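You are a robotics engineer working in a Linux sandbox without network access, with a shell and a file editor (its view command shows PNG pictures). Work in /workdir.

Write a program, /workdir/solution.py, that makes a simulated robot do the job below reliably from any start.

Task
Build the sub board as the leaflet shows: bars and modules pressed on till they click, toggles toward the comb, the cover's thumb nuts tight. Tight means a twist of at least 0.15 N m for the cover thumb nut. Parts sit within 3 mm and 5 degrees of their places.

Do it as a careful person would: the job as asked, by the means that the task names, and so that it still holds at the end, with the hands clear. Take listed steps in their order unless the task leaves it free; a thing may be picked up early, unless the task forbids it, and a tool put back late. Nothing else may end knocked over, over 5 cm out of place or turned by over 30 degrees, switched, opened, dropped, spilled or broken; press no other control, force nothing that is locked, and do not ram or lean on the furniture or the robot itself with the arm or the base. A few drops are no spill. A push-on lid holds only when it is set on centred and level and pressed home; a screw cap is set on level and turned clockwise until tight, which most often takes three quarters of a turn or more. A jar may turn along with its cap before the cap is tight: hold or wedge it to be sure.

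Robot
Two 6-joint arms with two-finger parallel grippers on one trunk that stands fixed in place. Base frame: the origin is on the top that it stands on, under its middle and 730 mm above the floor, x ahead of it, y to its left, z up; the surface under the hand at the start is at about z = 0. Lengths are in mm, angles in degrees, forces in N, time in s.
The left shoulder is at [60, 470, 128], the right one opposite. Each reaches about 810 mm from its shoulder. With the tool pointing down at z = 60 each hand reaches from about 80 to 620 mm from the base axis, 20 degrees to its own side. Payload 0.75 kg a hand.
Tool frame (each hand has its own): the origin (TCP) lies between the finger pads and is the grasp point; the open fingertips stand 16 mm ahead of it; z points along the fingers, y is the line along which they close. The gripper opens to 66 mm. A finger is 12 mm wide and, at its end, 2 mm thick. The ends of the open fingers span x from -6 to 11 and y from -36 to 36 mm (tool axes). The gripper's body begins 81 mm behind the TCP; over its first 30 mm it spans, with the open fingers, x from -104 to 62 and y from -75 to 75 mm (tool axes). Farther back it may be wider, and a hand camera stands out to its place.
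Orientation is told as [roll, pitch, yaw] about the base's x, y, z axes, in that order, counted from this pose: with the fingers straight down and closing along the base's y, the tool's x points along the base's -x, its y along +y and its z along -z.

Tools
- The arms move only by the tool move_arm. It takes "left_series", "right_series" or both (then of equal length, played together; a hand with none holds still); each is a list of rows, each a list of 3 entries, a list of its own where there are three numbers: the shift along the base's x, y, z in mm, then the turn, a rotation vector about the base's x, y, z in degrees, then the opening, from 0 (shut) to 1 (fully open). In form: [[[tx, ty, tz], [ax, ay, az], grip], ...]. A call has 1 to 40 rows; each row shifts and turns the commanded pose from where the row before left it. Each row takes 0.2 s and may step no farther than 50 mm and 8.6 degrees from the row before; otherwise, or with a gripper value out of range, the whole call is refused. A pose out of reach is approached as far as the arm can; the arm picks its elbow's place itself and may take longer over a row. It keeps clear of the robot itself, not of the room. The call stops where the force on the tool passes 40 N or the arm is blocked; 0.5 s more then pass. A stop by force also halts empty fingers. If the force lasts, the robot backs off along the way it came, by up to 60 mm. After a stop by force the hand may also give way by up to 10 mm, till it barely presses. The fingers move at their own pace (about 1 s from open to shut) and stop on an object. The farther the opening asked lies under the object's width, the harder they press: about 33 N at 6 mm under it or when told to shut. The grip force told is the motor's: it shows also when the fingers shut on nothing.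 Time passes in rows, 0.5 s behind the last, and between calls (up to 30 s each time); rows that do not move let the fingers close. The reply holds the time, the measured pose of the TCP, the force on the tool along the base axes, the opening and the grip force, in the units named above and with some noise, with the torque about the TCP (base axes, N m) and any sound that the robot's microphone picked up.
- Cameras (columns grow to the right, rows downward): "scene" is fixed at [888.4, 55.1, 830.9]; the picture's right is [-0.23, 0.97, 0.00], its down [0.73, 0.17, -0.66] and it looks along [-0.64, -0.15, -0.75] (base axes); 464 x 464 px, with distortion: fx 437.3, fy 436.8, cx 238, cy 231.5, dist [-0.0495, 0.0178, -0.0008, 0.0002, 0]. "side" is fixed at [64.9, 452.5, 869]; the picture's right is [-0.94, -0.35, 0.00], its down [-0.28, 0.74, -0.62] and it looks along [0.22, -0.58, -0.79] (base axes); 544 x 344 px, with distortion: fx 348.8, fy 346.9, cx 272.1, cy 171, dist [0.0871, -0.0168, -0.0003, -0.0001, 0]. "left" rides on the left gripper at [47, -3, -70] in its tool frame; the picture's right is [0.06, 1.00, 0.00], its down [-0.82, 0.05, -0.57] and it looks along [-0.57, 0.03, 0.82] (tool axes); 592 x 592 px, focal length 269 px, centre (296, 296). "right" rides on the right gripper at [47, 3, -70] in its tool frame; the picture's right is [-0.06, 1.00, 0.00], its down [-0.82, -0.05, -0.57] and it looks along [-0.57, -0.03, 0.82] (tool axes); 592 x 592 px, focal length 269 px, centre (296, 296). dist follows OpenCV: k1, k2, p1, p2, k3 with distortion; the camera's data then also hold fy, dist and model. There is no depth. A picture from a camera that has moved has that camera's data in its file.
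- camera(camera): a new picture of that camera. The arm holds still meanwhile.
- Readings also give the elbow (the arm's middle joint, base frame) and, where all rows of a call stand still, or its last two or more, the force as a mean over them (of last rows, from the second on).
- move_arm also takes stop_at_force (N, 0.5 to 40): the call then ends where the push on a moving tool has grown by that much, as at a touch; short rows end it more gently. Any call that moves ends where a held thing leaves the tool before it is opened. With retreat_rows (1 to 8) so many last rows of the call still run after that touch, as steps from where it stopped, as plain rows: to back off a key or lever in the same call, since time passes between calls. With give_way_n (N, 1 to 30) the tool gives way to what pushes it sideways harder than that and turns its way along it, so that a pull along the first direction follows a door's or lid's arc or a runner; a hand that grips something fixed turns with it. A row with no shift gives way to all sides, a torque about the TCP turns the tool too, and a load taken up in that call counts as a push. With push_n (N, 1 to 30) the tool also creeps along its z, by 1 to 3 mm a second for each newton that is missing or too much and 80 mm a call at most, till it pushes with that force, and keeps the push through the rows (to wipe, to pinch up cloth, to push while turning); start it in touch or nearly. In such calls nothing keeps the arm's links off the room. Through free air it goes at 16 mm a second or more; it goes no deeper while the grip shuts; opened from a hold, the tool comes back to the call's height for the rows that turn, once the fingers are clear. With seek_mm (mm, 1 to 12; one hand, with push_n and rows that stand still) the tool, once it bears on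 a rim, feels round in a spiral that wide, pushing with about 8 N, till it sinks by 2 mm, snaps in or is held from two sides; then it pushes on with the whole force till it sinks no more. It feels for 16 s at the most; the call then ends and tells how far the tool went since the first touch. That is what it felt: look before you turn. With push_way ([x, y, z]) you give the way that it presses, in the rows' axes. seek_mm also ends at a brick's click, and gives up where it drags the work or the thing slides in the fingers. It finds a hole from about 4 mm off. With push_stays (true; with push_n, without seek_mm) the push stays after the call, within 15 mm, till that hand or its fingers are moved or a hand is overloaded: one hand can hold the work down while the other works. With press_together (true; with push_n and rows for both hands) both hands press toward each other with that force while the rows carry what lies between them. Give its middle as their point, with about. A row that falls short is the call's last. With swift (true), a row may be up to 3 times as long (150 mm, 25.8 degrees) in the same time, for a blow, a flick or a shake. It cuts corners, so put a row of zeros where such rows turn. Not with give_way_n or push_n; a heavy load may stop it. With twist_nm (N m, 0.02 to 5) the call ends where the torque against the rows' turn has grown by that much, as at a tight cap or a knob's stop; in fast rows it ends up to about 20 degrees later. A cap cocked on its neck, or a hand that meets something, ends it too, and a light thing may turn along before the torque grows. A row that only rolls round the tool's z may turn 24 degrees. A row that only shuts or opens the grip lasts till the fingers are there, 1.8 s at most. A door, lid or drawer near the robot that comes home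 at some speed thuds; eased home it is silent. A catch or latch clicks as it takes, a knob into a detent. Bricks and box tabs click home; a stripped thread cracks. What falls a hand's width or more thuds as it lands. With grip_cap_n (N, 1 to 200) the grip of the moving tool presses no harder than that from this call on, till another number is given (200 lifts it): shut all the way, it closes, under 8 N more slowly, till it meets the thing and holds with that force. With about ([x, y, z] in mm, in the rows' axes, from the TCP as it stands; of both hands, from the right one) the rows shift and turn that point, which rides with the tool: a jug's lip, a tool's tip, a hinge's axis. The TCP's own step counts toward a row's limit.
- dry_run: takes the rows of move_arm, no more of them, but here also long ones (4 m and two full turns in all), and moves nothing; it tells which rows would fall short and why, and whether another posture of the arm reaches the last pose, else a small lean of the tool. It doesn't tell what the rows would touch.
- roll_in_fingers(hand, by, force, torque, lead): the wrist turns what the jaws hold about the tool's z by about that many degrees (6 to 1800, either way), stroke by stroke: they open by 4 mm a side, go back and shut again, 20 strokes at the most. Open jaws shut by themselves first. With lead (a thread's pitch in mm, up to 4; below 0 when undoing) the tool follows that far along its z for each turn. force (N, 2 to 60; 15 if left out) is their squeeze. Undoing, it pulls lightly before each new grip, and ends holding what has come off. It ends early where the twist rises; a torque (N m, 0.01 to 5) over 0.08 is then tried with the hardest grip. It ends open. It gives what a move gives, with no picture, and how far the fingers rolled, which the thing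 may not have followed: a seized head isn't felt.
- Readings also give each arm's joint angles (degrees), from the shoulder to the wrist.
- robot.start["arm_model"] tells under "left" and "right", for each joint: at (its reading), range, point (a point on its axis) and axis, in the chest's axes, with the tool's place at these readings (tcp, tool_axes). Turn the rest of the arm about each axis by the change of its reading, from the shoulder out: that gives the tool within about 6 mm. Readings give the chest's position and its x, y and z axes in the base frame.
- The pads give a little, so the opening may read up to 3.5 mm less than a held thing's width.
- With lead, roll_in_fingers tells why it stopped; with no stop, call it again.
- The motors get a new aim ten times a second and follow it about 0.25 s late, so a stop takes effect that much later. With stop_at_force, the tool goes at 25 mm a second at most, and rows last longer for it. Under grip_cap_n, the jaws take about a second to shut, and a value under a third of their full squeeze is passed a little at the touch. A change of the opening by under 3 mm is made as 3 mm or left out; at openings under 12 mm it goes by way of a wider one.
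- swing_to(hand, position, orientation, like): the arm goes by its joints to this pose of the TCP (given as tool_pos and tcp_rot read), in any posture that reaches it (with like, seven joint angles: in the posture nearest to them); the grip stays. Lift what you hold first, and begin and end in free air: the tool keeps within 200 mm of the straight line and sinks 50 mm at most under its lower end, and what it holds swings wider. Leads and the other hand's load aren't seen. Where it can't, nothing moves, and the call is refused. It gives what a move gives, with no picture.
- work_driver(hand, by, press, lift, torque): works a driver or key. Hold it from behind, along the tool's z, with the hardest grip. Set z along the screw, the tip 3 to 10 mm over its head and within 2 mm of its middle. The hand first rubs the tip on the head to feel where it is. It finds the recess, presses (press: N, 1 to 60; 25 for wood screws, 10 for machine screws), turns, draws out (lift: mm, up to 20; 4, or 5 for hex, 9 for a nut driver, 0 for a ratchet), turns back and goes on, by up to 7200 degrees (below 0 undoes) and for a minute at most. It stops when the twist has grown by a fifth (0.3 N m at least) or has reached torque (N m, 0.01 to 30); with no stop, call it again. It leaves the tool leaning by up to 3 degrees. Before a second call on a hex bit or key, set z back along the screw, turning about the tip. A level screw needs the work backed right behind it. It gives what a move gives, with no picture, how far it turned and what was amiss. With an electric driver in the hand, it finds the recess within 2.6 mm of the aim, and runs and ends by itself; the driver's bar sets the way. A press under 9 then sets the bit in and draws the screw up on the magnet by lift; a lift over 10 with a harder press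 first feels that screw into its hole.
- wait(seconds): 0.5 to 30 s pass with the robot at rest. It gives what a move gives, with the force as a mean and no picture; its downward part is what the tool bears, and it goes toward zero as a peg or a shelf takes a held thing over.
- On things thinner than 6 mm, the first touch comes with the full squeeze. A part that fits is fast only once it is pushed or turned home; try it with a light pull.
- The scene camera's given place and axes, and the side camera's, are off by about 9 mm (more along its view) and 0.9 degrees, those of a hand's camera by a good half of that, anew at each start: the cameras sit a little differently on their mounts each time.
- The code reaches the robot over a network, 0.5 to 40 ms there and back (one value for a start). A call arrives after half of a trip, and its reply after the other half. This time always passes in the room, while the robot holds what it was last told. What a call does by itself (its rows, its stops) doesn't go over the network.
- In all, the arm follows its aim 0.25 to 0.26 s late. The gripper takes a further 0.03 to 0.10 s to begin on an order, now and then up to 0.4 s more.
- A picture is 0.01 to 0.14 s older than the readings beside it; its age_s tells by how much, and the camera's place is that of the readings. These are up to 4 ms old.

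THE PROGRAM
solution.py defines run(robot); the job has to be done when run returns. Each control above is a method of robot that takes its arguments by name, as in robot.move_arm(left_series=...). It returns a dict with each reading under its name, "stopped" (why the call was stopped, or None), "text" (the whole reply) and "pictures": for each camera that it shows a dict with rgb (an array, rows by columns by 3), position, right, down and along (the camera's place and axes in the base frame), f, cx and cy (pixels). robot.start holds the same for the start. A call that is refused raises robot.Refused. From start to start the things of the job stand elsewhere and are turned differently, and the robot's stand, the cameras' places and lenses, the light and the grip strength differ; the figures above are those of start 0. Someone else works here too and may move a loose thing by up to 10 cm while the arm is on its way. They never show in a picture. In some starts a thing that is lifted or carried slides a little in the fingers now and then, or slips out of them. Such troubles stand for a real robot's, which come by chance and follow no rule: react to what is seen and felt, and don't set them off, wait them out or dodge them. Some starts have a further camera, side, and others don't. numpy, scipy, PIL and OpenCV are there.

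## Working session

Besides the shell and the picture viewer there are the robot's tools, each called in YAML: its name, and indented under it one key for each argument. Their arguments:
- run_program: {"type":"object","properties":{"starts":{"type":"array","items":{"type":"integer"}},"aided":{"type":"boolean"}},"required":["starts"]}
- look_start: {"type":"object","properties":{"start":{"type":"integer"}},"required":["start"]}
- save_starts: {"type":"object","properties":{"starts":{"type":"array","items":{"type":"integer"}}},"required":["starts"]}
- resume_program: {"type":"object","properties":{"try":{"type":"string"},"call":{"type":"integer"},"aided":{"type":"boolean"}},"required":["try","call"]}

Start 0 reads:
time: 0.0
left_tool_pos: [287.6, 23.7, 226.9]
left_tcp_rot: [0.9, 0.5, -0.3]
left_ft_force: [-0.6, -0.5, 0.3]
left_wrist_torque: [-0.02, 0.01, 0.0]
left_opening: 66.0
left_grasp_force: 0.0
left_joint angles: [63.0, 33.7, 0.0, 40.4, 0.1, 107.0, 62.7]
left_elbow: [158.0, 278.0, 345.0]
right_tool_pos: [348.9, -402.3, 253.3]
right_tcp_rot: [-0.3, 0.8, 0.1]
right_ft_force: [0.5, -0.2, -0.6]
right_wrist_torque: [-0.04, -0.05, -0.04]
right_opening: 66.0
right_grasp_force: 0.0
right_joint angles: [13.2, -11.1, 0.0, 97.5, -0.1, 94.6, 13.1]
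right_elbow: [60.1, -470.1, 433.9]
chest position: [-0.1, 0.1, 127.7]
chest axes: [[1.0, 0.0, 0.0], [0.0, 1.0, 0.0], [0.0, 0.0, 1.0]]
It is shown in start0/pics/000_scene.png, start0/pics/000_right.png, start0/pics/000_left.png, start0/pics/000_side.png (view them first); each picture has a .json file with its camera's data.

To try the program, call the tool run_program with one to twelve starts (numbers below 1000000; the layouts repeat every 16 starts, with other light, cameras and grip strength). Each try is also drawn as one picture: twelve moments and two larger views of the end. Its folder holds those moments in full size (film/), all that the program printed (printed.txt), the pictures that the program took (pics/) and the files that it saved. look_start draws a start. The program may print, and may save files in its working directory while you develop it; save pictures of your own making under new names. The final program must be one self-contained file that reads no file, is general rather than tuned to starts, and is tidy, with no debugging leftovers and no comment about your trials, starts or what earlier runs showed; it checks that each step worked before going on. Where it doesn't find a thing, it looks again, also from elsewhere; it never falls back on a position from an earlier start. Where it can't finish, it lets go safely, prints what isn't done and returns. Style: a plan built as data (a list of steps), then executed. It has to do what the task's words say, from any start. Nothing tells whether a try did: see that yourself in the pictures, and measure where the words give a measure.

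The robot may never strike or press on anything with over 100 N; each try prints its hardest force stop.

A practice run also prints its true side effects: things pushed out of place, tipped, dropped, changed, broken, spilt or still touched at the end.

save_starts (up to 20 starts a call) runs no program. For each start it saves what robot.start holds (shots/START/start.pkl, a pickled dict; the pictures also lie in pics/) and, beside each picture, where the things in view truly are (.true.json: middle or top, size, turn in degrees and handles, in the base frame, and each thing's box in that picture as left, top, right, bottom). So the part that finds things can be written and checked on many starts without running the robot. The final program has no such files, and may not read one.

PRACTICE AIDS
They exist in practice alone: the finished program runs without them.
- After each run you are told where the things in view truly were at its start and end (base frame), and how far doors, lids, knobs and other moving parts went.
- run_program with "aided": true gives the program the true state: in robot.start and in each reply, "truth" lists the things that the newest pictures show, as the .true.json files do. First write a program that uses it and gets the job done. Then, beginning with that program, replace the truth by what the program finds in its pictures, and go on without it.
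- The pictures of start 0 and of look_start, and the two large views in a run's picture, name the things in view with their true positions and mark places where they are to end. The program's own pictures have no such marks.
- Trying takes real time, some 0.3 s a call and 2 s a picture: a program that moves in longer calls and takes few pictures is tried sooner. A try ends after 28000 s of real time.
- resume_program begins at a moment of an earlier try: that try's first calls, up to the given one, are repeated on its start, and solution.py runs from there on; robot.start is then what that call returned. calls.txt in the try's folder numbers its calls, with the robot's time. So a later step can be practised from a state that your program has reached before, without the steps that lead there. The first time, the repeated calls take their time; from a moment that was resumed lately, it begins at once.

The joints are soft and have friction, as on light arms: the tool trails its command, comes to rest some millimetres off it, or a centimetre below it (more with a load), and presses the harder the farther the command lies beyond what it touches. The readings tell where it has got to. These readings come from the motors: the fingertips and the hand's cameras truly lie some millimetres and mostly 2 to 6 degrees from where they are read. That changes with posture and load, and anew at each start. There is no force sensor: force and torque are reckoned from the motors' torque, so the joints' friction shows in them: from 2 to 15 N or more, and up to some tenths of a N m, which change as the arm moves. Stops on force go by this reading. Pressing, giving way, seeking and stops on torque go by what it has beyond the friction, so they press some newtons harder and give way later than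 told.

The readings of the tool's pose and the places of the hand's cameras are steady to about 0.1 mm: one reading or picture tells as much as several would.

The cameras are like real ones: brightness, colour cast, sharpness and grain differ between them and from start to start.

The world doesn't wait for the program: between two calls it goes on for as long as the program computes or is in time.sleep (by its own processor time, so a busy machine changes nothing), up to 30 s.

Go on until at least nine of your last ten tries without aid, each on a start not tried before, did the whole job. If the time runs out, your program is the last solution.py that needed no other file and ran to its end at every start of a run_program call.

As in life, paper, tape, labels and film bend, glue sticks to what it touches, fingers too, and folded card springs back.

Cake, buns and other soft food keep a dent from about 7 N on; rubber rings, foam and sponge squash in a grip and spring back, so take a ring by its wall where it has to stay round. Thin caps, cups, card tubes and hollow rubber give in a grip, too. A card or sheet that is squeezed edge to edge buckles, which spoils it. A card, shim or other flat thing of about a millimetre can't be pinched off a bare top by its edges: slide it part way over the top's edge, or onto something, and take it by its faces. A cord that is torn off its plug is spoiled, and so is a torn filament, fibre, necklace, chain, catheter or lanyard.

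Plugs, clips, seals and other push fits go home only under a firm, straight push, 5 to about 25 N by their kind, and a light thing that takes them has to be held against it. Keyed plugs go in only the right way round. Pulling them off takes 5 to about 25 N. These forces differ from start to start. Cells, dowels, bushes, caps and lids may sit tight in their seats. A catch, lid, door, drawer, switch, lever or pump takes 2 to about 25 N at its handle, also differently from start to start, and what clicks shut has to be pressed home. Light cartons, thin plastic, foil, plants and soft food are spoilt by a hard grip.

```bash
cd /workdir; ls -laR . | head -50; nproc; free -g; python3 -V
```

```text
.:
total 16
drwxr-xr-x  4 agent agent 4096 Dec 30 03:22 .
drwxr-xr-x 22 root  root  4096 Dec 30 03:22 ..
drwxr-xr-x  2 agent agent 4096 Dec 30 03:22 pics
drwxr-xr-x  3 agent agent 4096 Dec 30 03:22 start0

./pics:
total 8
drwxr-xr-x 2 agent agent 4096 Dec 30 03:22 .
drwxr-xr-x 4 agent agent 4096 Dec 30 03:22 ..

./start0:
total 12
drwxr-xr-x 3 agent agent 4096 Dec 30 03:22 .
drwxr-xr-x 4 agent agent 4096 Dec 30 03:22 ..
drwxr-xr-x 2 agent agent 4096 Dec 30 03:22 pics

./start0/pics:
total 1628
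drwxr-xr-x 2 agent agent   4096 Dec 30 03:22 .
drwxr-xr-x 3 agent agent   4096 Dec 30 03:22 ..
-rw-r--r-- 1 agent agent    193 Jan  1  1970 000_left.json
-rw-r--r-- 1 agent agent 508247 Jan  1  1970 000_left.png
-rw-r--r-- 1 agent agent    198 Jan  1  1970 000_right.json
-rw-r--r-- 1 agent agent 452942 Jan  1  1970 000_right.png
-rw-r--r-- 1 agent agent    270 Jan  1  1970 000_scene.json
-rw-r--r-- 1 agent agent 349604 Jan  1  1970 000_scene.png
-rw-r--r-- 1 agent agent    272 Jan  1  1970 000_side.json
-rw-r--r-- 1 agent agent 322736 Jan  1  1970 000_side.png
2
               total        used        free      shared  buff/cache   available
Mem:               3           0           3           0           0           3
Swap:              0           0           0
Python 3.13.15
```

View /workdir/start0/pics/000_scene.png

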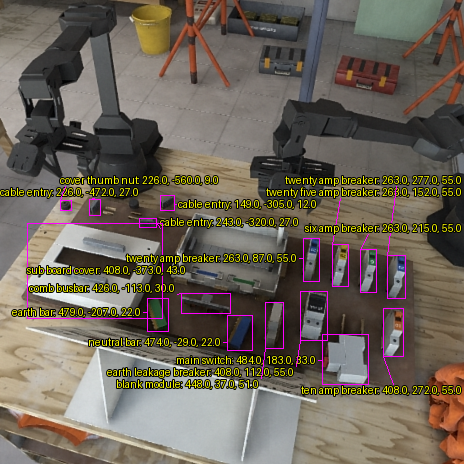

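View /workdir/start0/pics/000_right.png

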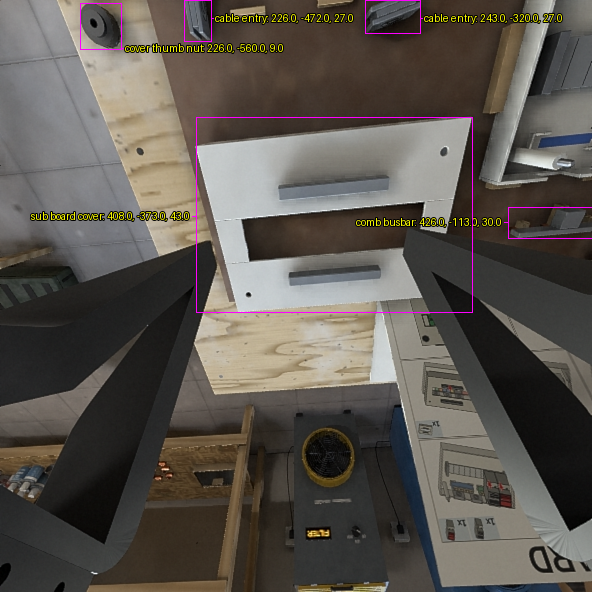

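View /workdir/start0/pics/000_left.png

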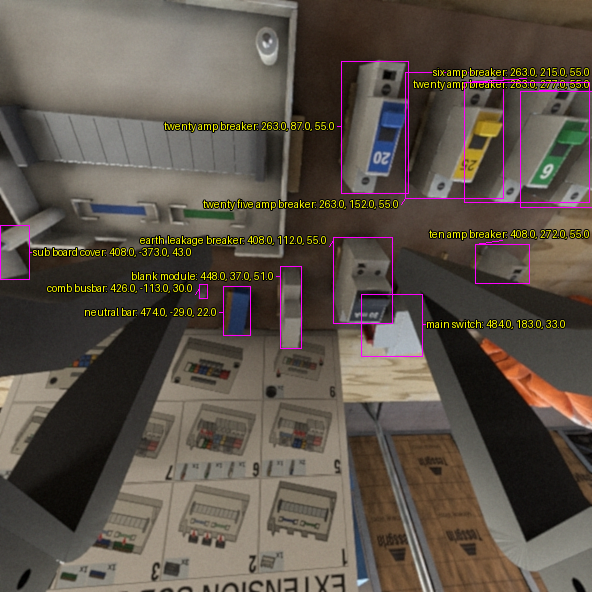

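View /workdir/start0/pics/000_side.png

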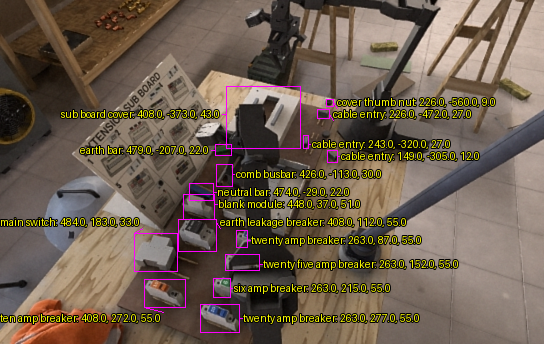

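save_starts:
  starts: [0,1,2,3,4,5,6,7,8,9,10,11,12,13,14,15]

```text
shots/0: start.pkl, pics/000_scene.true.json, pics/000_right.true.json, pics/000_left.true.json, pics/000_side.true.json
shots/1: start.pkl, pics/000_scene.true.json, pics/000_right.true.json, pics/000_left.true.json, pics/000_side.true.json
shots/2: start.pkl, pics/000_scene.true.json, pics/000_right.true.json, pics/000_left.true.json, pics/000_side.true.json
shots/3: start.pkl, pics/000_scene.true.json, pics/000_right.true.json, pics/000_left.true.json, pics/000_side.true.json
shots/4: start.pkl, pics/000_scene.true.json, pics/000_right.true.json, pics/000_left.true.json, pics/000_side.true.json
shots/5: start.pkl, pics/000_scene.true.json, pics/000_right.true.json, pics/000_left.true.json, pics/000_side.true.json
shots/6: start.pkl, pics/000_scene.true.json, pics/000_right.true.json, pics/000_left.true.json, pics/000_side.true.json
shots/7: start.pkl, pics/000_scene.true.json, pics/000_right.true.json, pics/000_left.true.json, pics/000_side.true.json
shots/8: start.pkl, pics/000_scene.true.json, pics/000_right.true.json, pics/000_left.true.json, pics/000_side.true.json
shots/9: start.pkl, pics/000_scene.true.json, pics/000_right.true.json, pics/000_left.true.json, pics/000_side.true.json
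shots/10: start.pkl, pics/000_scene.true.json, pics/000_right.true.json, pics/000_left.true.json, pics/000_side.true.json
shots/11: start.pkl, pics/000_scene.true.json, pics/000_right.true.json, pics/000_left.true.json, pics/000_side.true.json
shots/12: start.pkl, pics/000_scene.true.json, pics/000_right.true.json, pics/000_left.true.json, pics/000_side.true.json
shots/13: start.pkl, pics/000_scene.true.json, pics/000_right.true.json, pics/000_left.true.json, pics/000_side.true.json
shots/14: start.pkl, pics/000_scene.true.json, pics/000_right.true.json, pics/000_left.true.json, pics/000_side.true.json
shots/15: start.pkl, pics/000_scene.true.json, pics/000_right.true.json, pics/000_left.true.json, pics/000_side.true.json
```

```bash
cd /workdir; cat start0/pics/*.json; pip list 2>/dev/null; which gcc g++ cc
```

```text
{"position": [240.9, 20.3, 298.1], "right": [-0.0548, 0.9984, 0.0156], "down": [0.8225, 0.0363, 0.5676], "along": [0.5661, 0.044, -0.8232], "f": 269.3, "cx": 296.0, "cy": 296.0, "age_s": 0.034}{"position": [301.5, -398.7, 323.9], "right": [0.0583, 0.9983, -0.0061], "down": [0.8254, -0.0447, 0.5627], "along": [0.5615, -0.0378, -0.8266], "f": 269.3, "cx": 296.0, "cy": 296.0, "age_s": 0.028}{"position": [888.4, 55.1, 830.9], "right": [-0.2298, 0.9732, 0.0], "down": [0.7328, 0.173, -0.658], "along": [-0.6404, -0.1512, -0.753], "f": 437.3, "cx": 238.0, "cy": 231.5, "fy": 436.8, "dist": [-0.0495, 0.0178, -0.0008, 0.0002, 0], "model": "radial", "age_s": 0.037}{"position": [64.9, 452.5, 869.0], "right": [-0.9367, -0.35, 0.0], "down": [-0.2754, 0.737, -0.6173], "along": [0.2161, -0.5782, -0.7867], "f": 348.8, "cx": 272.1, "cy": 171.0, "fy": 346.9, "dist": [0.0871, -0.0168, -0.0003, -0.0001, 0], "model": "radial", "age_s": 0.037}which: no gcc in (/usr/local/sbin:/usr/local/bin:/usr/sbin:/usr/bin:/sbin:/bin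)
which: no g++ in (/usr/local/sbin:/usr/local/bin:/usr/sbin:/usr/bin:/sbin:/bin)
which: no cc in (/usr/local/sbin:/usr/local/bin:/usr/sbin:/usr/bin:/sbin:/bin)
```

```bash
cd /workdir; ls -R shots/0; python3 -c "
import pickle,numpy as np
s=pickle.load(open('shots/0/start.pkl','rb'))
def show(d,ind=0):
    for k,v in d.items():
        if isinstance(v,dict):
            print(' '*ind+str(k)); show(v,ind+2)
        elif isinstance(v,np.ndarray): print(' '*ind+str(k),v.shape,v if v.size<20 else '')
        else: print(' '*ind+str(k),v)
show(s)
"; cat shots/0/pics/000_scene.true.json; python3 -c "
import numpy,scipy,cv2,PIL;print(numpy.__version__,scipy.__version__,cv2.__version__,PIL.__version__)
import importlib
for m in ['matplotlib','torch','sklearn','numba','skimage','mujoco','jax']:
    try: importlib.import_module(m); print(m,'ok')
    except Exception as e: print(m,'no')
"
```

```text
shots/0:
pics
start.pkl

shots/0/pics:
000_left.json
000_left.png
000_left.true.json
000_right.json
000_right.png
000_right.true.json
000_scene.json
000_scene.png
000_scene.true.json
000_side.json
000_side.png
000_side.true.json
stopped None
text time: 0.0
left_tool_pos: [287.6, 23.7, 226.9]
left_tcp_rot: [0.9, 0.5, -0.3]
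left_ft_force: [-0.6, -0.5, 0.3]
left_wrist_torque: [-0.02, 0.01, 0.0]
left_opening: 66.0
left_grasp_force: 0.0
left_joint angles: [63.0, 33.7, 0.0, 40.4, 0.1, 107.0, 62.7]
left_elbow: [158.0, 278.0, 345.0]
right_tool_pos: [348.9, -402.3, 253.3]
right_tcp_rot: [-0.3, 0.8, 0.1]
right_ft_force: [0.5, -0.2, -0.6]
right_wrist_torque: [-0.04, -0.05, -0.04]
right_opening: 66.0
right_grasp_force: 0.0
right_joint angles: [13.2, -11.1, 0.0, 97.5, -0.1, 94.6, 13.1]
right_elbow: [60.1, -470.1, 433.9]
chest position: [-0.1, 0.1, 127.7]
chest axes: [[1.0, 0.0, 0.0], [0.0, 1.0, 0.0], [0.0, 0.0, 1.0]]
time 0.0
left_tool_pos [287.6, 23.7, 226.9]
left_tcp_rot [0.9, 0.5, -0.3]
left_ft_force [-0.6, -0.5, 0.3]
left_wrist_torque [-0.02, 0.01, 0.0]
left_opening 66.0
left_grasp_force 0.0
left_joint angles [63.0, 33.7, 0.0, 40.4, 0.1, 107.0, 62.7]
left_elbow [158.0, 278.0, 345.0]
right_tool_pos [348.9, -402.3, 253.3]
right_tcp_rot [-0.3, 0.8, 0.1]
right_ft_force [0.5, -0.2, -0.6]
right_wrist_torque [-0.04, -0.05, -0.04]
right_opening 66.0
right_grasp_force 0.0
right_joint angles [13.2, -11.1, 0.0, 97.5, -0.1, 94.6, 13.1]
right_elbow [60.1, -470.1, 433.9]
chest position [-0.1, 0.1, 127.7]
chest axes [[1.0, 0.0, 0.0], [0.0, 1.0, 0.0], [0.0, 0.0, 1.0]]
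pictures
  scene
    position (3,) [888.4  55.1 830.9]
    right (3,) [-0.2298  0.9732  0.    ]
    down (3,) [ 0.7328  0.173  -0.658 ]
    along (3,) [-0.6404 -0.1512 -0.753 ]
    f 437.3
    cx 238.0
    cy 231.5
    fy 436.8
    dist (5,) [-0.0495  0.0178 -0.0008  0.0002  0.    ]
    model radial
    age_s 0.037
    rgb (464, 464, 3) 
  right
    position (3,) [ 301.5 -398.7  323.9]
    right (3,) [ 0.0583  0.9983 -0.0061]
    down (3,) [ 0.8254 -0.0447  0.5627]
    along (3,) [ 0.5615 -0.0378 -0.8266]
    f 269.3
    cx 296.0
    cy 296.0
    age_s 0.028
    rgb (592, 592, 3) 
  left
    position (3,) [240.9  20.3 298.1]
    right (3,) [-0.0548  0.9984  0.0156]
    down (3,) [0.8225 0.0363 0.5676]
    along (3,) [ 0.5661  0.044  -0.8232]
    f 269.3
    cx 296.0
    cy 296.0
    age_s 0.034
    rgb (592, 592, 3) 
  side
    position (3,) [ 64.9 452.5 869. ]
    right (3,) [-0.9367 -0.35    0.    ]
    down (3,) [-0.2754  0.737  -0.6173]
    along (3,) [ 0.2161 -0.5782 -0.7867]
    f 348.8
    cx 272.1
    cy 171.0
    fy 346.9
    dist (5,) [ 0.0871 -0.0168 -0.0003 -0.0001  0.    ]
    model radial
    age_s 0.037
    rgb (344, 544, 3) 
arm_model
  left
    at [62.95, 33.72, 0.0, 40.37, 0.1, 106.95, 62.67]
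    range [[-175.0, 175.0], [-104.0, 70.0], [0.0, 0.0], [2.0, 178.0], [-175.0, 175.0], [-105.0, 126.0], [-175.0, 175.0]]
    point [[60.0, 470.0, -48.0], [60.0, 470.0, 0.0], [60.0, 470.0, 0.0], [158.2, 277.6, 216.5], [245.7, 106.2, 271.3], [289.4, 20.6, 298.7], [288.4, 22.2, 194.0]]
    axis [[0.0, 0.0, -1.0], [0.8906, 0.4547, 0.0], [0.0, 0.0, 0.0], [0.8906, 0.4547, 0.0], [-0.4373, 0.8565, -0.2741], [0.8909, 0.4543, -0.0016], [0.0098, -0.0155, 0.9998]]
    slides [False, False, False, False, False, False, False]
    tcp [287.6, 23.7, 99.0]
    tool_axes [[-0.9999, 0.0046, 0.009], [0.0047, 0.9999, 0.0155], [-0.009, 0.0155, -0.9998]]
  right
    at [13.22, -11.13, 0.0, 97.46, -0.08, 94.59, 13.09]
    range [[-175.0, 175.0], [-104.0, 70.0], [0.0, 0.0], [2.0, 178.0], [-175.0, 175.0], [-105.0, 126.0], [-175.0, 175.0]]
    point [[60.0, -470.0, -48.0], [60.0, -470.0, 0.0], [60.0, -470.0, 0.0], [60.5, -469.9, 305.9], [254.8, -424.2, 318.7], [351.9, -401.4, 325.1], [350.3, -401.9, 220.4]]
    axis [[0.0, 0.0, 1.0], [-0.2288, 0.9735, 0.0], [0.0, 0.0, 0.0], [-0.2288, 0.9735, 0.0], [0.9715, 0.2283, 0.0642], [-0.2287, 0.9735, -0.0014], [-0.0151, -0.005, -0.9999]]
    slides [False, False, False, False, False, False, False]
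    tcp [349.0, -402.4, 125.4]
    tool_axes [[-0.9999, -0.0014, 0.0143], [-0.0015, 1.0, -0.005], [-0.0143, -0.005, -0.9999]]
{"time_s": 0.0, "things": [{"name": "comb busbar", "centre": [426.0, -113.0, 30.0], "size": [104.0, 25.0, 23.0], "yaw": -90.0, "tilt": 0, "foot_top_z": [18.0, 41.0], "box": [181, 293, 230, 313]}, {"name": "cable entry", "centre": [149.0, -305.0, 12.0], "size": [36.0, 11.0, 23.0], "yaw": -32.0, "tilt": 0, "foot_top_z": [0.0, 23.0], "box": [160, 195, 174, 210]}, {"name": "cable entry", "centre": [243.0, -320.0, 27.0], "size": [36.0, 11.0, 23.0], "yaw": 101.0, "tilt": 0, "foot_top_z": [15.0, 38.0], "box": [139, 218, 156, 227]}, {"name": "cable entry", "centre": [226.0, -472.0, 27.0], "size": [36.0, 11.0, 23.0], "yaw": -3.0, "tilt": 0, "foot_top_z": [15.0, 38.0], "box": [89, 199, 100, 215]}, {"name": "sub board cover", "centre": [408.0, -373.0, 43.0], "size": [235.0, 180.0, 55.0], "yaw": -90.0, "tilt": 0, "foot_top_z": [15.0, 70.0], "box": [27, 223, 162, 318]}, {"name": "main switch", "centre": [484.0, 183.0, 33.0], "size": [35.0, 82.0, 80.0], "yaw": -83.0, "tilt": 90, "foot_top_z": [15.0, 50.0], "box": [322, 334, 368, 384]}, {"name": "earth leakage breaker", "centre": [408.0, 112.0, 55.0], "size": [35.0, 82.0, 80.0], "yaw": -90.0, "tilt": 0, "foot_top_z": [15.0, 95.0], "box": [300, 291, 327, 340]}, {"name": "twenty five amp breaker", "centre": [263.0, 152.0, 55.0], "size": [17.0, 82.0, 80.0], "yaw": -90.0, "tilt": 0, "foot_top_z": [15.0, 95.0], "box": [332, 244, 348, 286]}, {"name": "twenty amp breaker", "centre": [263.0, 277.0, 55.0], "size": [17.0, 82.0, 80.0], "yaw": -90.0, "tilt": 0, "foot_top_z": [15.0, 95.0], "box": [387, 255, 405, 298]}, {"name": "twenty amp breaker", "centre": [263.0, 87.0, 55.0], "size": [17.0, 82.0, 80.0], "yaw": -90.0, "tilt":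 0, "foot_top_z": [15.0, 95.0], "box": [303, 238, 319, 281]}, {"name": "ten amp breaker", "centre": [408.0, 272.0, 55.0], "size": [17.0, 82.0, 80.0], "yaw": -90.0, "tilt": 0, "foot_top_z": [15.0, 95.0], "box": [383, 308, 403, 356]}, {"name": "six amp breaker", "centre": [263.0, 215.0, 55.0], "size": [17.0, 82.0, 80.0], "yaw": -90.0, "tilt": 0, "foot_top_z": [15.0, 95.0], "box": [360, 249, 376, 292]}, {"name": "blank module", "centre": [448.0, 37.0, 51.0], "size": [17.0, 82.0, 72.0], "yaw": -90.0, "tilt": 0, "foot_top_z": [15.0, 87.0], "box": [265, 302, 283, 348]}, {"name": "earth bar", "centre": [479.0, -207.0, 22.0], "size": [70.0, 14.0, 26.0], "yaw": 37.0, "tilt": 90, "foot_top_z": [15.0, 29.0], "box": [147, 298, 168, 331]}, {"name": "neutral bar", "centre": [474.0, -29.0, 22.0], "size": [70.0, 14.0, 26.0], "yaw": -9.0, "tilt": 90, "foot_top_z": [15.0, 29.0], "box": [227, 315, 252, 350]}, {"name": "cover thumb nut", "centre": [226.0, -560.0, 9.0], "size": [25.0, 25.0, 17.0], "yaw": 144.0, "tilt": 180, "foot_top_z": [0.0, 17.0], "box": [60, 200, 71, 210]}]}2.3.5 1.16.1 4.12.0 12.3.0
matplotlib no
torch no
sklearn no
numba no
skimage no
mujoco ok
jax no
```

```bash
cd /workdir; python3 -c "
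import json,glob
for s in range(16):
    th={}
    for f in glob.glob(f'shots/{s}/pics/*.true.json'):
        for t in json.load(open(f))['things']:
            th[(t['name'],tuple(t['centre']))]=t
    print('== start',s, len(th))
    for k in sorted(th):
        t=th[k]; print('  ',t['name'],t['centre'],t['size'],t['yaw'],t['tilt'],t['foot_top_z'],{kk:v for kk,v in t.items() if kk not in ('name','centre','size','yaw','tilt','foot_top_z','box')} or '')
" | sed 's/\.0//g' > truth_all.txt; head -150 truth_all.txt
```

```text
== start 0 16
   blank module [448, 37, 51] [17, 82, 72] -90 0 [15, 87] 
   cable entry [149, -305, 12] [36, 11, 23] -32 0 [0, 23] 
   cable entry [226, -472, 27] [36, 11, 23] -3 0 [15, 38] 
   cable entry [243, -320, 27] [36, 11, 23] 101 0 [15, 38] 
   comb busbar [426, -113, 30] [104, 25, 23] -90 0 [18, 41] 
   cover thumb nut [226, -560, 9] [25, 25, 17] 144 180 [0, 17] 
   earth bar [479, -207, 22] [70, 14, 26] 37 90 [15, 29] 
   earth leakage breaker [408, 112, 55] [35, 82, 80] -90 0 [15, 95] 
   main switch [484, 183, 33] [35, 82, 80] -83 90 [15, 50] 
   neutral bar [474, -29, 22] [70, 14, 26] -9 90 [15, 29] 
   six amp breaker [263, 215, 55] [17, 82, 80] -90 0 [15, 95] 
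   sub board cover [408, -373, 43] [235, 180, 55] -90 0 [15, 70] 
   ten amp breaker [408, 272, 55] [17, 82, 80] -90 0 [15, 95] 
   twenty amp breaker [263, 87, 55] [17, 82, 80] -90 0 [15, 95] 
   twenty amp breaker [263, 277, 55] [17, 82, 80] -90 0 [15, 95] 
   twenty five amp breaker [263, 152, 55] [17, 82, 80] -90 0 [15, 95] 
== start 1 16
   blank module [448, 37, 51] [17, 82, 72] -90 0 [15, 87] 
   cable entry [132, -197, 12] [36, 11, 23] -89 0 [0, 23] 
   cable entry [163, -330, 12] [36, 11, 23] 158 0 [0, 23] 
   cable entry [237, -509, 27] [36, 11, 23] 80 0 [15, 38] 
   comb busbar [435, -159, 29] [104, 25, 23] -96 3 [15, 44] 
   cover thumb nut [221, -257, 24] [25, 25, 17] 48 0 [15, 32] 
   earth bar [483, -156, 28] [70, 14, 26] -90 0 [15, 41] 
   earth leakage breaker [408, 112, 55] [35, 82, 80] -90 0 [15, 95] 
   main switch [496, 194, 33] [35, 82, 80] 1 90 [15, 50] 
   neutral bar [437, -21, 22] [70, 14, 26] 106 90 [15, 29] 
   six amp breaker [263, 215, 55] [17, 82, 80] -90 0 [15, 95] 
   sub board cover [408, -373, 43] [235, 180, 55] -90 0 [15, 70] 
   ten amp breaker [408, 272, 55] [17, 82, 80] -90 0 [15, 95] 
   twenty amp breaker [263, 87, 55] [17, 82, 80] -90 0 [15, 95] 
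   twenty amp breaker [263, 277, 55] [17, 82, 80] -90 0 [15, 95] 
   twenty five amp breaker [263, 152, 55] [17, 82, 80] -90 0 [15, 95] 
== start 2 16
   blank module [448, -13, 51] [17, 82, 72] -90 0 [15, 87] 
   cable entry [181, -571, 12] [36, 11, 23] 158 0 [0, 23] 
   cable entry [215, -516, 27] [36, 11, 23] -159 0 [15, 38] 
   cable entry [236, -300, 27] [36, 11, 23] 117 0 [15, 38] 
   comb busbar [426, -163, 30] [104, 25, 23] -90 0 [18, 41] 
   cover thumb nut [135, -244, 9] [25, 25, 17] 1 0 [0, 17] 
   earth bar [483, -206, 28] [70, 14, 26] -90 0 [15, 41] 
   earth leakage breaker [408, 62, 55] [35, 82, 80] -90 0 [15, 95] 
   main switch [491, 135, 33] [35, 82, 80] -45 90 [15, 50] 
   neutral bar [483, -120, 28] [70, 14, 26] -90 0 [15, 41] 
   six amp breaker [263, 165, 55] [17, 82, 80] -90 0 [15, 95] 
   sub board cover [408, -423, 43] [235, 180, 55] -90 0 [15, 70] 
   ten amp breaker [408, 222, 55] [17, 82, 80] -90 0 [15, 95] 
   twenty amp breaker [263, 37, 55] [17, 82, 80] -90 0 [15, 95] 
   twenty amp breaker [263, 227, 55] [17, 82, 80] -90 0 [15, 95] 
   twenty five amp breaker [263, 102, 55] [17, 82, 80] -90 0 [15, 95] 
== start 3 16
   blank module [448, 37, 51] [17, 82, 72] -90 0 [15, 87] 
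   cable entry [134, -292, 12] [36, 11, 23] -88 0 [0, 23] 
   cable entry [188, -376, 27] [36, 11, 23] -172 0 [15, 38] 
   cable entry [196, -483, 27] [36, 11, 23] -45 0 [15, 38] 
   comb busbar [426, -113, 30] [104, 25, 23] -90 0 [18, 41] 
   cover thumb nut [130, -340, 9] [25, 25, 17] 16 0 [0, 17] 
   earth bar [475, -160, 22] [70, 14, 26] 106 90 [15, 29] 
   earth leakage breaker [408, 112, 55] [35, 82, 80] -90 0 [15, 95] 
   main switch [488, 203, 33] [35, 82, 80] 19 90 [15, 50] 
   neutral bar [483, -70, 28] [70, 14, 26] -90 0 [15, 41] 
   six amp breaker [263, 215, 55] [17, 82, 80] -90 0 [15, 95] 
   sub board cover [408, -373, 43] [235, 180, 55] -90 0 [15, 70] 
   ten amp breaker [408, 272, 55] [17, 82, 80] -90 0 [15, 95] 
   twenty amp breaker [263, 87, 55] [17, 82, 80] -90 0 [15, 95] 
   twenty amp breaker [263, 277, 55] [17, 82, 80] -90 0 [15, 95] 
   twenty five amp breaker [263, 152, 55] [17, 82, 80] -90 0 [15, 95] 
== start 4 16
   blank module [448, 37, 51] [17, 82, 72] -90 0 [15, 87] 
   cable entry [126, -358, 12] [36, 11, 23] 158 0 [0, 23] 
   cable entry [226, -498, 27] [36, 11, 23] -48 0 [15, 38] 
   cable entry [234, -241, 27] [36, 11, 23] 175 0 [15, 38] 
   comb busbar [426, -113, 30] [104, 25, 23] -90 0 [18, 41] 
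   cover thumb nut [136, -309, 9] [25, 25, 17] 89 0 [0, 17] 
   earth bar [471, -197, 22] [70, 14, 26] 171 90 [15, 29] 
   earth leakage breaker [408, 112, 55] [35, 82, 80] -90 0 [15, 95] 
   main switch [526, 196, 28] [35, 82, 80] 0 108 [-5, 61] 
   neutral bar [473, -114, 22] [70, 14, 26] -94 90 [15, 29] 
   six amp breaker [263, 215, 55] [17, 82, 80] -90 0 [15, 95] 
   sub board cover [408, -373, 43] [235, 180, 55] -90 0 [15, 70] 
   ten amp breaker [408, 272, 55] [17, 82, 80] -90 0 [15, 95] 
   twenty amp breaker [263, 87, 55] [17, 82, 80] -90 0 [15, 95] 
   twenty amp breaker [263, 277, 55] [17, 82, 80] -90 0 [15, 95] 
   twenty five amp breaker [263, 152, 55] [17, 82, 80] -90 0 [15, 95] 
== start 5 16
   blank module [448, 37, 51] [17, 82, 72] -90 0 [15, 87] 
   cable entry [148, -289, 12] [36, 11, 23] -178 0 [0, 23] 
   cable entry [165, -386, 12] [36, 11, 23] 105 0 [0, 23] 
   cable entry [269, -310, 27] [36, 11, 23] -157 0 [15, 38] 
   comb busbar [427, -113, 30] [104, 25, 23] -90 0 [18, 41] 
   cover thumb nut [220, -247, 24] [25, 25, 17] 176 0 [15, 32] 
   earth bar [351, -286, 22] [70, 14, 26] -16 90 [15, 29] 
   earth leakage breaker [408, 112, 55] [35, 82, 80] -90 0 [15, 95] 
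   main switch [487, 202, 33] [35, 82, 80] -1 90 [15, 50] 
   neutral bar [442, -280, 22] [70, 14, 26] -2 90 [15, 29] 
   six amp breaker [263, 215, 55] [17, 82, 80] -90 0 [15, 95] 
   sub board cover [433, -410, 43] [235, 180, 55] 179 0 [15, 70] 
   ten amp breaker [408, 272, 55] [17, 82, 80] -90 0 [15, 95] 
   twenty amp breaker [263, 87, 55] [17, 82, 80] -90 0 [15, 95] 
   twenty amp breaker [263, 277, 55] [17, 82, 80] -90 0 [15, 95] 
   twenty five amp breaker [263, 152, 55] [17, 82, 80] -90 0 [15, 95] 
== start 6 16
   blank module [448, 37, 51] [17, 82, 72] -90 0 [15, 87] 
   cable entry [152, -198, 12] [36, 11, 23] -130 0 [0, 23] 
   cable entry [162, -268, 12] [36, 11, 23] -86 0 [0, 23] 
   cable entry [198, -408, 27] [36, 11, 23] -52 0 [15, 38] 
   comb busbar [465, -110, 22] [104, 25, 23] -86 23 [7, 38] 
   cover thumb nut [274, -271, 24] [25, 25, 17] 4 0 [15, 32] 
   earth bar [441, -208, 22] [70, 14, 26] -31 90 [15, 29] 
   earth leakage breaker [408, 112, 55] [35, 82, 80] -90 0 [15, 95] 
   main switch [475, 185, 33] [35, 82, 80] 53 90 [15, 50] 
   neutral bar [472, -13, 22] [70, 14, 26] 33 90 [15, 29] 
   six amp breaker [263, 215, 55] [17, 82, 80] -90 0 [15, 95] 
   sub board cover [444, -428, 43] [235, 180, 55] -3 0 [15, 70] 
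   ten amp breaker [408, 272, 55] [17, 82, 80] -90 0 [15, 95] 
   twenty amp breaker [263, 87, 55] [17, 82, 80] -90 0 [15, 95] 
   twenty amp breaker [263, 277, 55] [17, 82, 80] -90 0 [15, 95] 
   twenty five amp breaker [263, 152, 55] [17, 82, 80] -90 0 [15, 95] 
== start 7 16
   blank module [448, 37, 51] [17, 82, 72] -90 0 [15, 87] 
   cable entry [149, -305, 12] [36, 11, 23] 61 0 [0, 23] 
   cable entry [153, -161, 12] [36, 11, 23] -73 0 [0, 23] 
   cable entry [173, -404, 20] [36, 11, 23] 7 36 [0, 40] 
   comb busbar [427, -113, 30] [104, 25, 23] -90 0 [18, 41] 
   cover thumb nut [243, -305, 24] [25, 25, 17] 92 7 [14, 34] 
   earth bar [460, -192, 22] [70, 14, 26] -92 90 [15, 29] 
   earth leakage breaker [479, 111, 33] [35, 82, 80] 34 90 [15, 50] 
   main switch [408, 197, 55] [35, 82, 80] -90 0 [15, 95] 
   neutral bar [502, -22, 22] [70, 14, 26] -87 90 [15, 29] 
   six amp breaker [263, 215, 55] [17, 82, 80] -90 0 [15, 95] 
   sub board cover [408, -373, 43] [235, 180, 55] -90 0 [15, 70] 
   ten amp breaker [408, 272, 55] [17, 82, 80] -90 0 [15, 95] 
   twenty amp breaker [263, 87, 55] [17, 82, 80] -90 0 [15, 95] 
   twenty amp breaker [263, 277, 55] [17, 82, 80] -90 0 [15, 95] 
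   twenty five amp breaker [263, 152, 55] [17, 82, 80] -90 0 [15, 95] 
== start 8 16
   blank module [448, 37, 51] [17, 82, 72] -90 0 [15, 87] 
   cable entry [151, -260, 12] [36, 11, 23] -13 0 [0, 23] 
   cable entry [196, -493, 27] [36, 11, 23] 1 0 [15, 38] 
   cable entry [199, -272, 27] [36, 11, 23] -65 0 [15, 38] 
   comb busbar [426, -113, 30] [104, 25, 23] -90 0 [18, 41] 
   cover thumb nut [155, -150, 9] [25, 25, 17] -148 0 [0, 17] 
   earth bar [483, -156, 28] [70, 14, 26] -90 0 [15, 41] 
   earth leakage breaker [408, 112, 55] [35, 82, 80] -90 0 [15, 95] 
   main switch [408, 197, 55] [35, 82, 80] -90 0 [15, 95] 
   neutral bar [483, -70, 28] [70, 14, 26] -90 0 [15, 41] 
   six amp breaker [263, 215, 55] [17, 82, 80] -90 0 [15, 95] 
   sub board cover [394, -363, 43] [235, 180, 55] 89 0 [15, 70] 
   ten amp breaker [408, 272, 55] [17, 82, 80] -90 0 [15, 95] 
```

```bash
cd /workdir; mkdir -p v; python3 -c "
import pickle,numpy as np,cv2
ims=[]
for s in range(16):
    d=pickle.load(open(f'shots/{s}/start.pkl','rb'))
    p=d['pictures']
    print(s,[(k,v['rgb'].shape[:2],round(v['f'])) for k,v in p.items()],p['scene']['position'],d['left_tool_pos'],d['right_tool_pos'],d['chest position'],d['arm_model']['left']['point'][0])
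    im=cv2.resize(p['scene']['rgb'][:,:,::-1],(464,464)); cv2.putText(im,str(s),(5,25),0,0.9,(0,255,255),2); ims.append(im)
for j in range(2):
    cv2.imwrite(f'v/sc{j}.png',np.vstack([np.hstack(ims[j*8+i*4:j*8+i*4+4]) for i in range(2)]))
"
```

```text
0 [('scene', (464, 464), 437), ('right', (592, 592), 269), ('left', (592, 592), 269), ('side', (344, 544), 349)] [888.4  55.1 830.9] [287.6, 23.7, 226.9] [348.9, -402.3, 253.3] [-0.1, 0.1, 127.7] [60.0, 470.0, -48.0]
1 [('scene', (464, 464), 365), ('right', (592, 592), 269), ('left', (592, 592), 269), ('side', (344, 544), 358)] [ 812.  -461.8  843.9] [287.7, 16.4, 227.2] [280.6, -214.6, 305.5] [0.0, 0.1, 128.0] [60.0, 470.0, -48.0]
2 [('scene', (464, 464), 458), ('right', (592, 592), 269), ('left', (592, 592), 269), ('side', (344, 544), 416)] [758.4 105.4 917.8] [287.6, 20.6, 227.4] [320.4, -343.3, 334.7] [-0.1, -0.1, 127.9] [60.0, 470.0, -48.0]
3 [('scene', (464, 464), 354), ('right', (592, 592), 269), ('left', (592, 592), 269), ('side', (344, 544), 414)] [ 808.6 -624.2  723. ] [288.1, 15.1, 226.9] [380.8, -311.1, 262.4] [0.0, 0.1, 128.0] [60.0, 470.0, -48.0]
4 [('scene', (464, 464), 383), ('right', (592, 592), 269), ('left', (592, 592), 269), ('side', (344, 544), 421)] [1003.3 -190.5  769.3] [288.2, 16.5, 226.9] [306.2, -283.9, 290.0] [-0.1, 0.1, 128.1] [60.0, 470.0, -48.0]
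5 [('scene', (464, 464), 557), ('right', (592, 592), 269), ('left', (592, 592), 269), ('side', (344, 544), 326)] [ 941.6  374.7 1127.9] [348.4, 51.0, 227.0] [287.7, -205.9, 314.6] [0.1, 0.1, 128.2] [60.0, 470.0, -48.0]
6 [('scene', (464, 464), 410), ('right', (592, 592), 269), ('left', (592, 592), 269), ('side', (344, 544), 406)] [ 818.8 -121.1  910.9] [287.6, 20.6, 226.8] [297.4, -191.1, 287.6] [-0.0, -0.1, 127.8] [60.0, 470.0, -48.0]
7 [('scene', (464, 464), 403), ('right', (592, 592), 269), ('left', (592, 592), 269), ('side', (344, 544), 420)] [ 863.5 -308.8  779.5] [286.4, 29.5, 256.0] [288.8, -204.5, 278.2] [-0.1, 0.1, 128.1] [60.0, 470.0, -48.0]
8 [('scene', (464, 464), 593), ('right', (592, 592), 269), ('left', (592, 592), 269), ('side', (344, 544), 375)] [1022.4  388.8 1060. ] [346.3, 60.9, 227.2] [325.0, -263.9, 285.0] [0.1, -0.0, 127.9] [60.0, 470.0, -48.0]
9 [('scene', (464, 464), 420), ('right', (592, 592), 269), ('left', (592, 592), 269), ('side', (344, 544), 333)] [620.9 520.8 734.6] [286.6, 31.6, 259.5] [434.6, -336.6, 228.3] [-0.0, -0.0, 128.1] [60.0, 470.0, -48.0]
10 [('scene', (464, 464), 464), ('right', (592, 592), 269), ('left', (592, 592), 269), ('side', (344, 544), 303)] [877.1 442.3 630.4] [338.9, 96.4, 227.5] [281.3, -213.5, 287.7] [-0.1, -0.1, 128.0] [60.0, 470.0, -48.0]
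11 [('scene', (464, 464), 401), ('right', (592, 592), 269), ('left', (592, 592), 269), ('side', (344, 544), 457)] [ 881.2 -175.3  861.5] [332.5, 117.9, 227.8] [312.1, -164.4, 228.7] [0.0, -0.1, 128.1] [60.0, 470.0, -48.0]
12 [('scene', (464, 464), 457), ('right', (592, 592), 269), ('left', (592, 592), 269), ('side', (344, 544), 379)] [798.4 318.7 768.5] [287.6, 12.1, 227.3] [392.1, -312.7, 251.3] [0.2, -0.0, 128.1] [60.0, 470.0, -48.0]
13 [('scene', (464, 464), 577), ('right', (592, 592), 269), ('left', (592, 592), 269), ('side', (344, 544), 383)] [1057.8 -450.5 1028.9] [344.3, 75.0, 227.0] [308.5, -170.0, 264.0] [0.2, 0.1, 128.1] [60.0, 470.0, -48.0]
14 [('scene', (464, 464), 502), ('right', (592, 592), 269), ('left', (592, 592), 269), ('side', (344, 544), 416)] [ 24.9 519.7 996.4] [395.7, 470.4, 250.8] [386.5, -394.0, 256.9] [0.0, -0.1, 127.9] [60.0, 470.0, -48.0]
15 [('scene', (464, 464), 401), ('right', (592, 592), 269), ('left', (592, 592), 269), ('side', (344, 544), 457)] [ 854.2 -418.7  798.9] [287.9, 16.0, 227.3] [317.7, -272.0, 229.6] [-0.1, 0.1, 128.0] [60.0, 470.0, -48.0]
```

```bash
cd /workdir; tail -n +151 truth_all.txt
```

```text
   twenty amp breaker [263, 87, 55] [17, 82, 80] -90 0 [15, 95] 
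   twenty amp breaker [263, 277, 55] [17, 82, 80] -90 0 [15, 95] 
   twenty five amp breaker [263, 152, 55] [17, 82, 80] -90 0 [15, 95] 
== start 9 16
   blank module [448, 37, 51] [17, 82, 72] -90 0 [15, 87] 
   cable entry [158, -272, 12] [36, 11, 23] 57 0 [0, 23] 
   cable entry [165, -361, 6] [36, 11, 23] 115 90 [0, 11] 
   cable entry [264, -449, 27] [36, 11, 23] -34 0 [15, 38] 
   comb busbar [427, -113, 30] [104, 25, 23] -90 0 [18, 41] 
   cover thumb nut [221, -271, 24] [25, 25, 17] 127 7 [14, 35] 
   earth bar [442, -287, 22] [70, 14, 26] -35 90 [15, 29] 
   earth leakage breaker [408, 112, 55] [35, 82, 80] -90 0 [15, 95] 
   main switch [492, 185, 33] [35, 82, 80] -11 90 [15, 50] 
   neutral bar [449, -20, 22] [70, 14, 26] 148 90 [15, 29] 
   six amp breaker [263, 215, 55] [17, 82, 80] -90 0 [15, 95] 
   sub board cover [441, -431, 41] [235, 180, 55] 179 5 [0, 82] 
   ten amp breaker [408, 272, 55] [17, 82, 80] -90 0 [15, 95] 
   twenty amp breaker [263, 87, 55] [17, 82, 80] -90 0 [15, 95] 
   twenty amp breaker [263, 277, 55] [17, 82, 80] -90 0 [15, 95] 
   twenty five amp breaker [263, 152, 55] [17, 82, 80] -90 0 [15, 95] 
== start 10 16
   blank module [448, 87, 51] [17, 82, 72] -90 0 [15, 87] 
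   cable entry [127, -164, 12] [36, 11, 23] 62 0 [0, 23] 
   cable entry [132, -330, 12] [36, 11, 23] -137 0 [0, 23] 
   cable entry [228, -435, 27] [36, 11, 23] -144 0 [15, 38] 
   comb busbar [426, -130, 22] [104, 25, 23] 97 23 [7, 38] 
   cover thumb nut [163, -249, 9] [25, 25, 17] 10 0 [0, 17] 
   earth bar [483, -106, 28] [70, 14, 26] -90 0 [15, 41] 
   earth leakage breaker [474, 163, 33] [35, 82, 80] 83 90 [15, 50] 
   main switch [339, 212, 55] [35, 82, 80] 0 0 [15, 95] 
   neutral bar [417, -16, 22] [70, 14, 26] -115 90 [15, 29] 
   six amp breaker [263, 265, 55] [17, 82, 80] -90 0 [15, 95] 
   sub board cover [408, -323, 43] [235, 180, 55] -90 0 [15, 70] 
   ten amp breaker [408, 322, 55] [17, 82, 80] -90 0 [15, 95] 
   twenty amp breaker [263, 137, 55] [17, 82, 80] -90 0 [15, 95] 
   twenty amp breaker [263, 327, 55] [17, 82, 80] -90 0 [15, 95] 
   twenty five amp breaker [263, 202, 55] [17, 82, 80] -90 0 [15, 95] 
== start 11 16
   blank module [448, 87, 51] [17, 82, 72] -90 0 [15, 87] 
   cable entry [161, -294, 6] [36, 11, 23] -104 90 [0, 11] 
   cable entry [190, -398, 27] [36, 11, 23] -123 0 [15, 38] 
   cable entry [233, -475, 20] [36, 11, 23] 85 37 [0, 40] 
   comb busbar [427, -63, 30] [104, 25, 23] -90 0 [18, 41] 
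   cover thumb nut [261, -205, 24] [25, 25, 17] -28 0 [15, 32] 
   earth bar [490, -43, 22] [70, 14, 26] 85 90 [15, 29] 
   earth leakage breaker [408, 162, 55] [35, 82, 80] -90 0 [15, 95] 
   main switch [502, 242, 33] [35, 82, 80] 5 90 [15, 50] 
   neutral bar [462, 49, 22] [70, 14, 26] 5 90 [15, 29] 
   six amp breaker [263, 265, 55] [17, 82, 80] -90 0 [15, 95] 
   sub board cover [408, -323, 43] [235, 180, 55] -90 0 [15, 70] 
   ten amp breaker [408, 322, 55] [17, 82, 80] -90 0 [15, 95] 
   twenty amp breaker [263, 137, 55] [17, 82, 80] -90 0 [15, 95] 
   twenty amp breaker [263, 327, 55] [17, 82, 80] -90 0 [15, 95] 
   twenty five amp breaker [263, 202, 55] [17, 82, 80] -90 0 [15, 95] 
== start 12 16
   blank module [448, 37, 51] [17, 82, 72] -90 0 [15, 87] 
   cable entry [220, -248, 27] [36, 11, 23] -127 0 [15, 38] 
   cable entry [238, -403, 27] [36, 11, 23] -67 0 [15, 38] 
   cable entry [286, -383, 27] [36, 11, 23] -29 0 [15, 38] 
   comb busbar [412, -69, 22] [104, 25, 23] 91 23 [7, 38] 
   cover thumb nut [141, -358, 9] [25, 25, 17] -73 0 [0, 17] 
   earth bar [483, -156, 28] [70, 14, 26] -90 0 [15, 41] 
   earth leakage breaker [408, 112, 55] [35, 82, 80] -90 0 [15, 95] 
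   main switch [408, 197, 55] [35, 82, 80] -90 0 [15, 95] 
   neutral bar [440, -274, 22] [70, 14, 26] -22 90 [15, 29] 
   six amp breaker [263, 215, 55] [17, 82, 80] -90 0 [15, 95] 
   sub board cover [463, -438, 40] [235, 180, 55] -168 5 [0, 80] 
   ten amp breaker [408, 272, 55] [17, 82, 80] -90 0 [15, 95] 
   twenty amp breaker [263, 87, 55] [17, 82, 80] -90 0 [15, 95] 
   twenty amp breaker [263, 277, 55] [17, 82, 80] -90 0 [15, 95] 
   twenty five amp breaker [263, 152, 55] [17, 82, 80] -90 0 [15, 95] 
== start 13 16
   blank module [448, 87, 51] [17, 82, 72] -90 0 [15, 87] 
   cable entry [142, -302, 12] [36, 11, 23] 63 0 [0, 23] 
   cable entry [159, -174, 12] [36, 11, 23] 11 0 [0, 23] 
   cable entry [231, -336, 27] [36, 11, 23] -147 0 [15, 38] 
   comb busbar [413, -103, 23] [104, 25, 23] 102 20 [8, 38] 
   cover thumb nut [283, -204, 24] [25, 25, 17] 175 0 [15, 32] 
   earth bar [485, -127, 22] [70, 14, 26] 99 90 [15, 29] 
   earth leakage breaker [408, 162, 55] [35, 82, 80] -90 0 [15, 95] 
   main switch [408, 247, 55] [35, 82, 80] -90 0 [15, 95] 
   neutral bar [483, -32, 22] [70, 14, 26] 66 90 [15, 29] 
   six amp breaker [263, 265, 55] [17, 82, 80] -90 0 [15, 95] 
   sub board cover [408, -323, 43] [235, 180, 55] -90 0 [15, 70] 
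   ten amp breaker [408, 322, 55] [17, 82, 80] -90 0 [15, 95] 
   twenty amp breaker [263, 137, 55] [17, 82, 80] -90 0 [15, 95] 
   twenty amp breaker [263, 327, 55] [17, 82, 80] -90 0 [15, 95] 
   twenty five amp breaker [263, 202, 55] [17, 82, 80] -90 0 [15, 95] 
== start 14 16
   blank module [448, 37, 51] [17, 82, 72] -90 0 [15, 87] 
   cable entry [141, -162, 12] [36, 11, 23] -82 0 [0, 23] 
   cable entry [192, -485, 27] [36, 11, 23] 67 0 [15, 38] 
   cable entry [245, -344, 27] [36, 11, 23] -49 0 [15, 38] 
   comb busbar [426, -113, 30] [104, 25, 23] -90 0 [18, 41] 
   cover thumb nut [153, -375, 9] [25, 25, 17] 12 0 [0, 17] 
   earth bar [483, -156, 28] [70, 14, 26] -90 0 [15, 41] 
   earth leakage breaker [408, 112, 55] [35, 82, 80] -90 0 [15, 95] 
   main switch [408, 197, 55] [35, 82, 80] -90 0 [15, 95] 
   neutral bar [452, -33, 22] [70, 14, 26] 11 90 [15, 29] 
   six amp breaker [263, 215, 55] [17, 82, 80] -90 0 [15, 95] 
   sub board cover [460, -424, 43] [235, 180, 55] 175 0 [15, 70] 
   ten amp breaker [408, 272, 55] [17, 82, 80] -90 0 [15, 95] 
   twenty amp breaker [263, 87, 55] [17, 82, 80] -90 0 [15, 95] 
   twenty amp breaker [263, 277, 55] [17, 82, 80] -90 0 [15, 95] 
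   twenty five amp breaker [263, 152, 55] [17, 82, 80] -90 0 [15, 95] 
== start 15 16
   blank module [448, 37, 51] [17, 82, 72] -90 0 [15, 87] 
   cable entry [155, -316, 12] [36, 11, 23] 91 0 [0, 23] 
   cable entry [158, -180, 12] [36, 11, 23] -96 0 [0, 23] 
   cable entry [187, -385, 27] [36, 11, 23] -56 0 [15, 38] 
   comb busbar [426, -113, 30] [104, 25, 23] -90 0 [18, 41] 
   cover thumb nut [203, -530, 12] [25, 25, 17] -6 87 [-4, 28] 
   earth bar [483, -156, 28] [70, 14, 26] -90 0 [15, 41] 
   earth leakage breaker [408, 112, 55] [35, 82, 80] -90 0 [15, 95] 
   main switch [476, 184, 33] [35, 82, 80] 15 90 [15, 50] 
   neutral bar [438, -11, 22] [70, 14, 26] 176 90 [15, 29] 
   six amp breaker [263, 215, 55] [17, 82, 80] -90 0 [15, 95] 
   sub board cover [408, -373, 43] [235, 180, 55] -90 0 [15, 70] 
   ten amp breaker [408, 272, 55] [17, 82, 80] -90 0 [15, 95] 
   twenty amp breaker [263, 87, 55] [17, 82, 80] -90 0 [15, 95] 
   twenty amp breaker [263, 277, 55] [17, 82, 80] -90 0 [15, 95] 
   twenty five amp breaker [263, 152, 55] [17, 82, 80] -90 0 [15, 95] 
```

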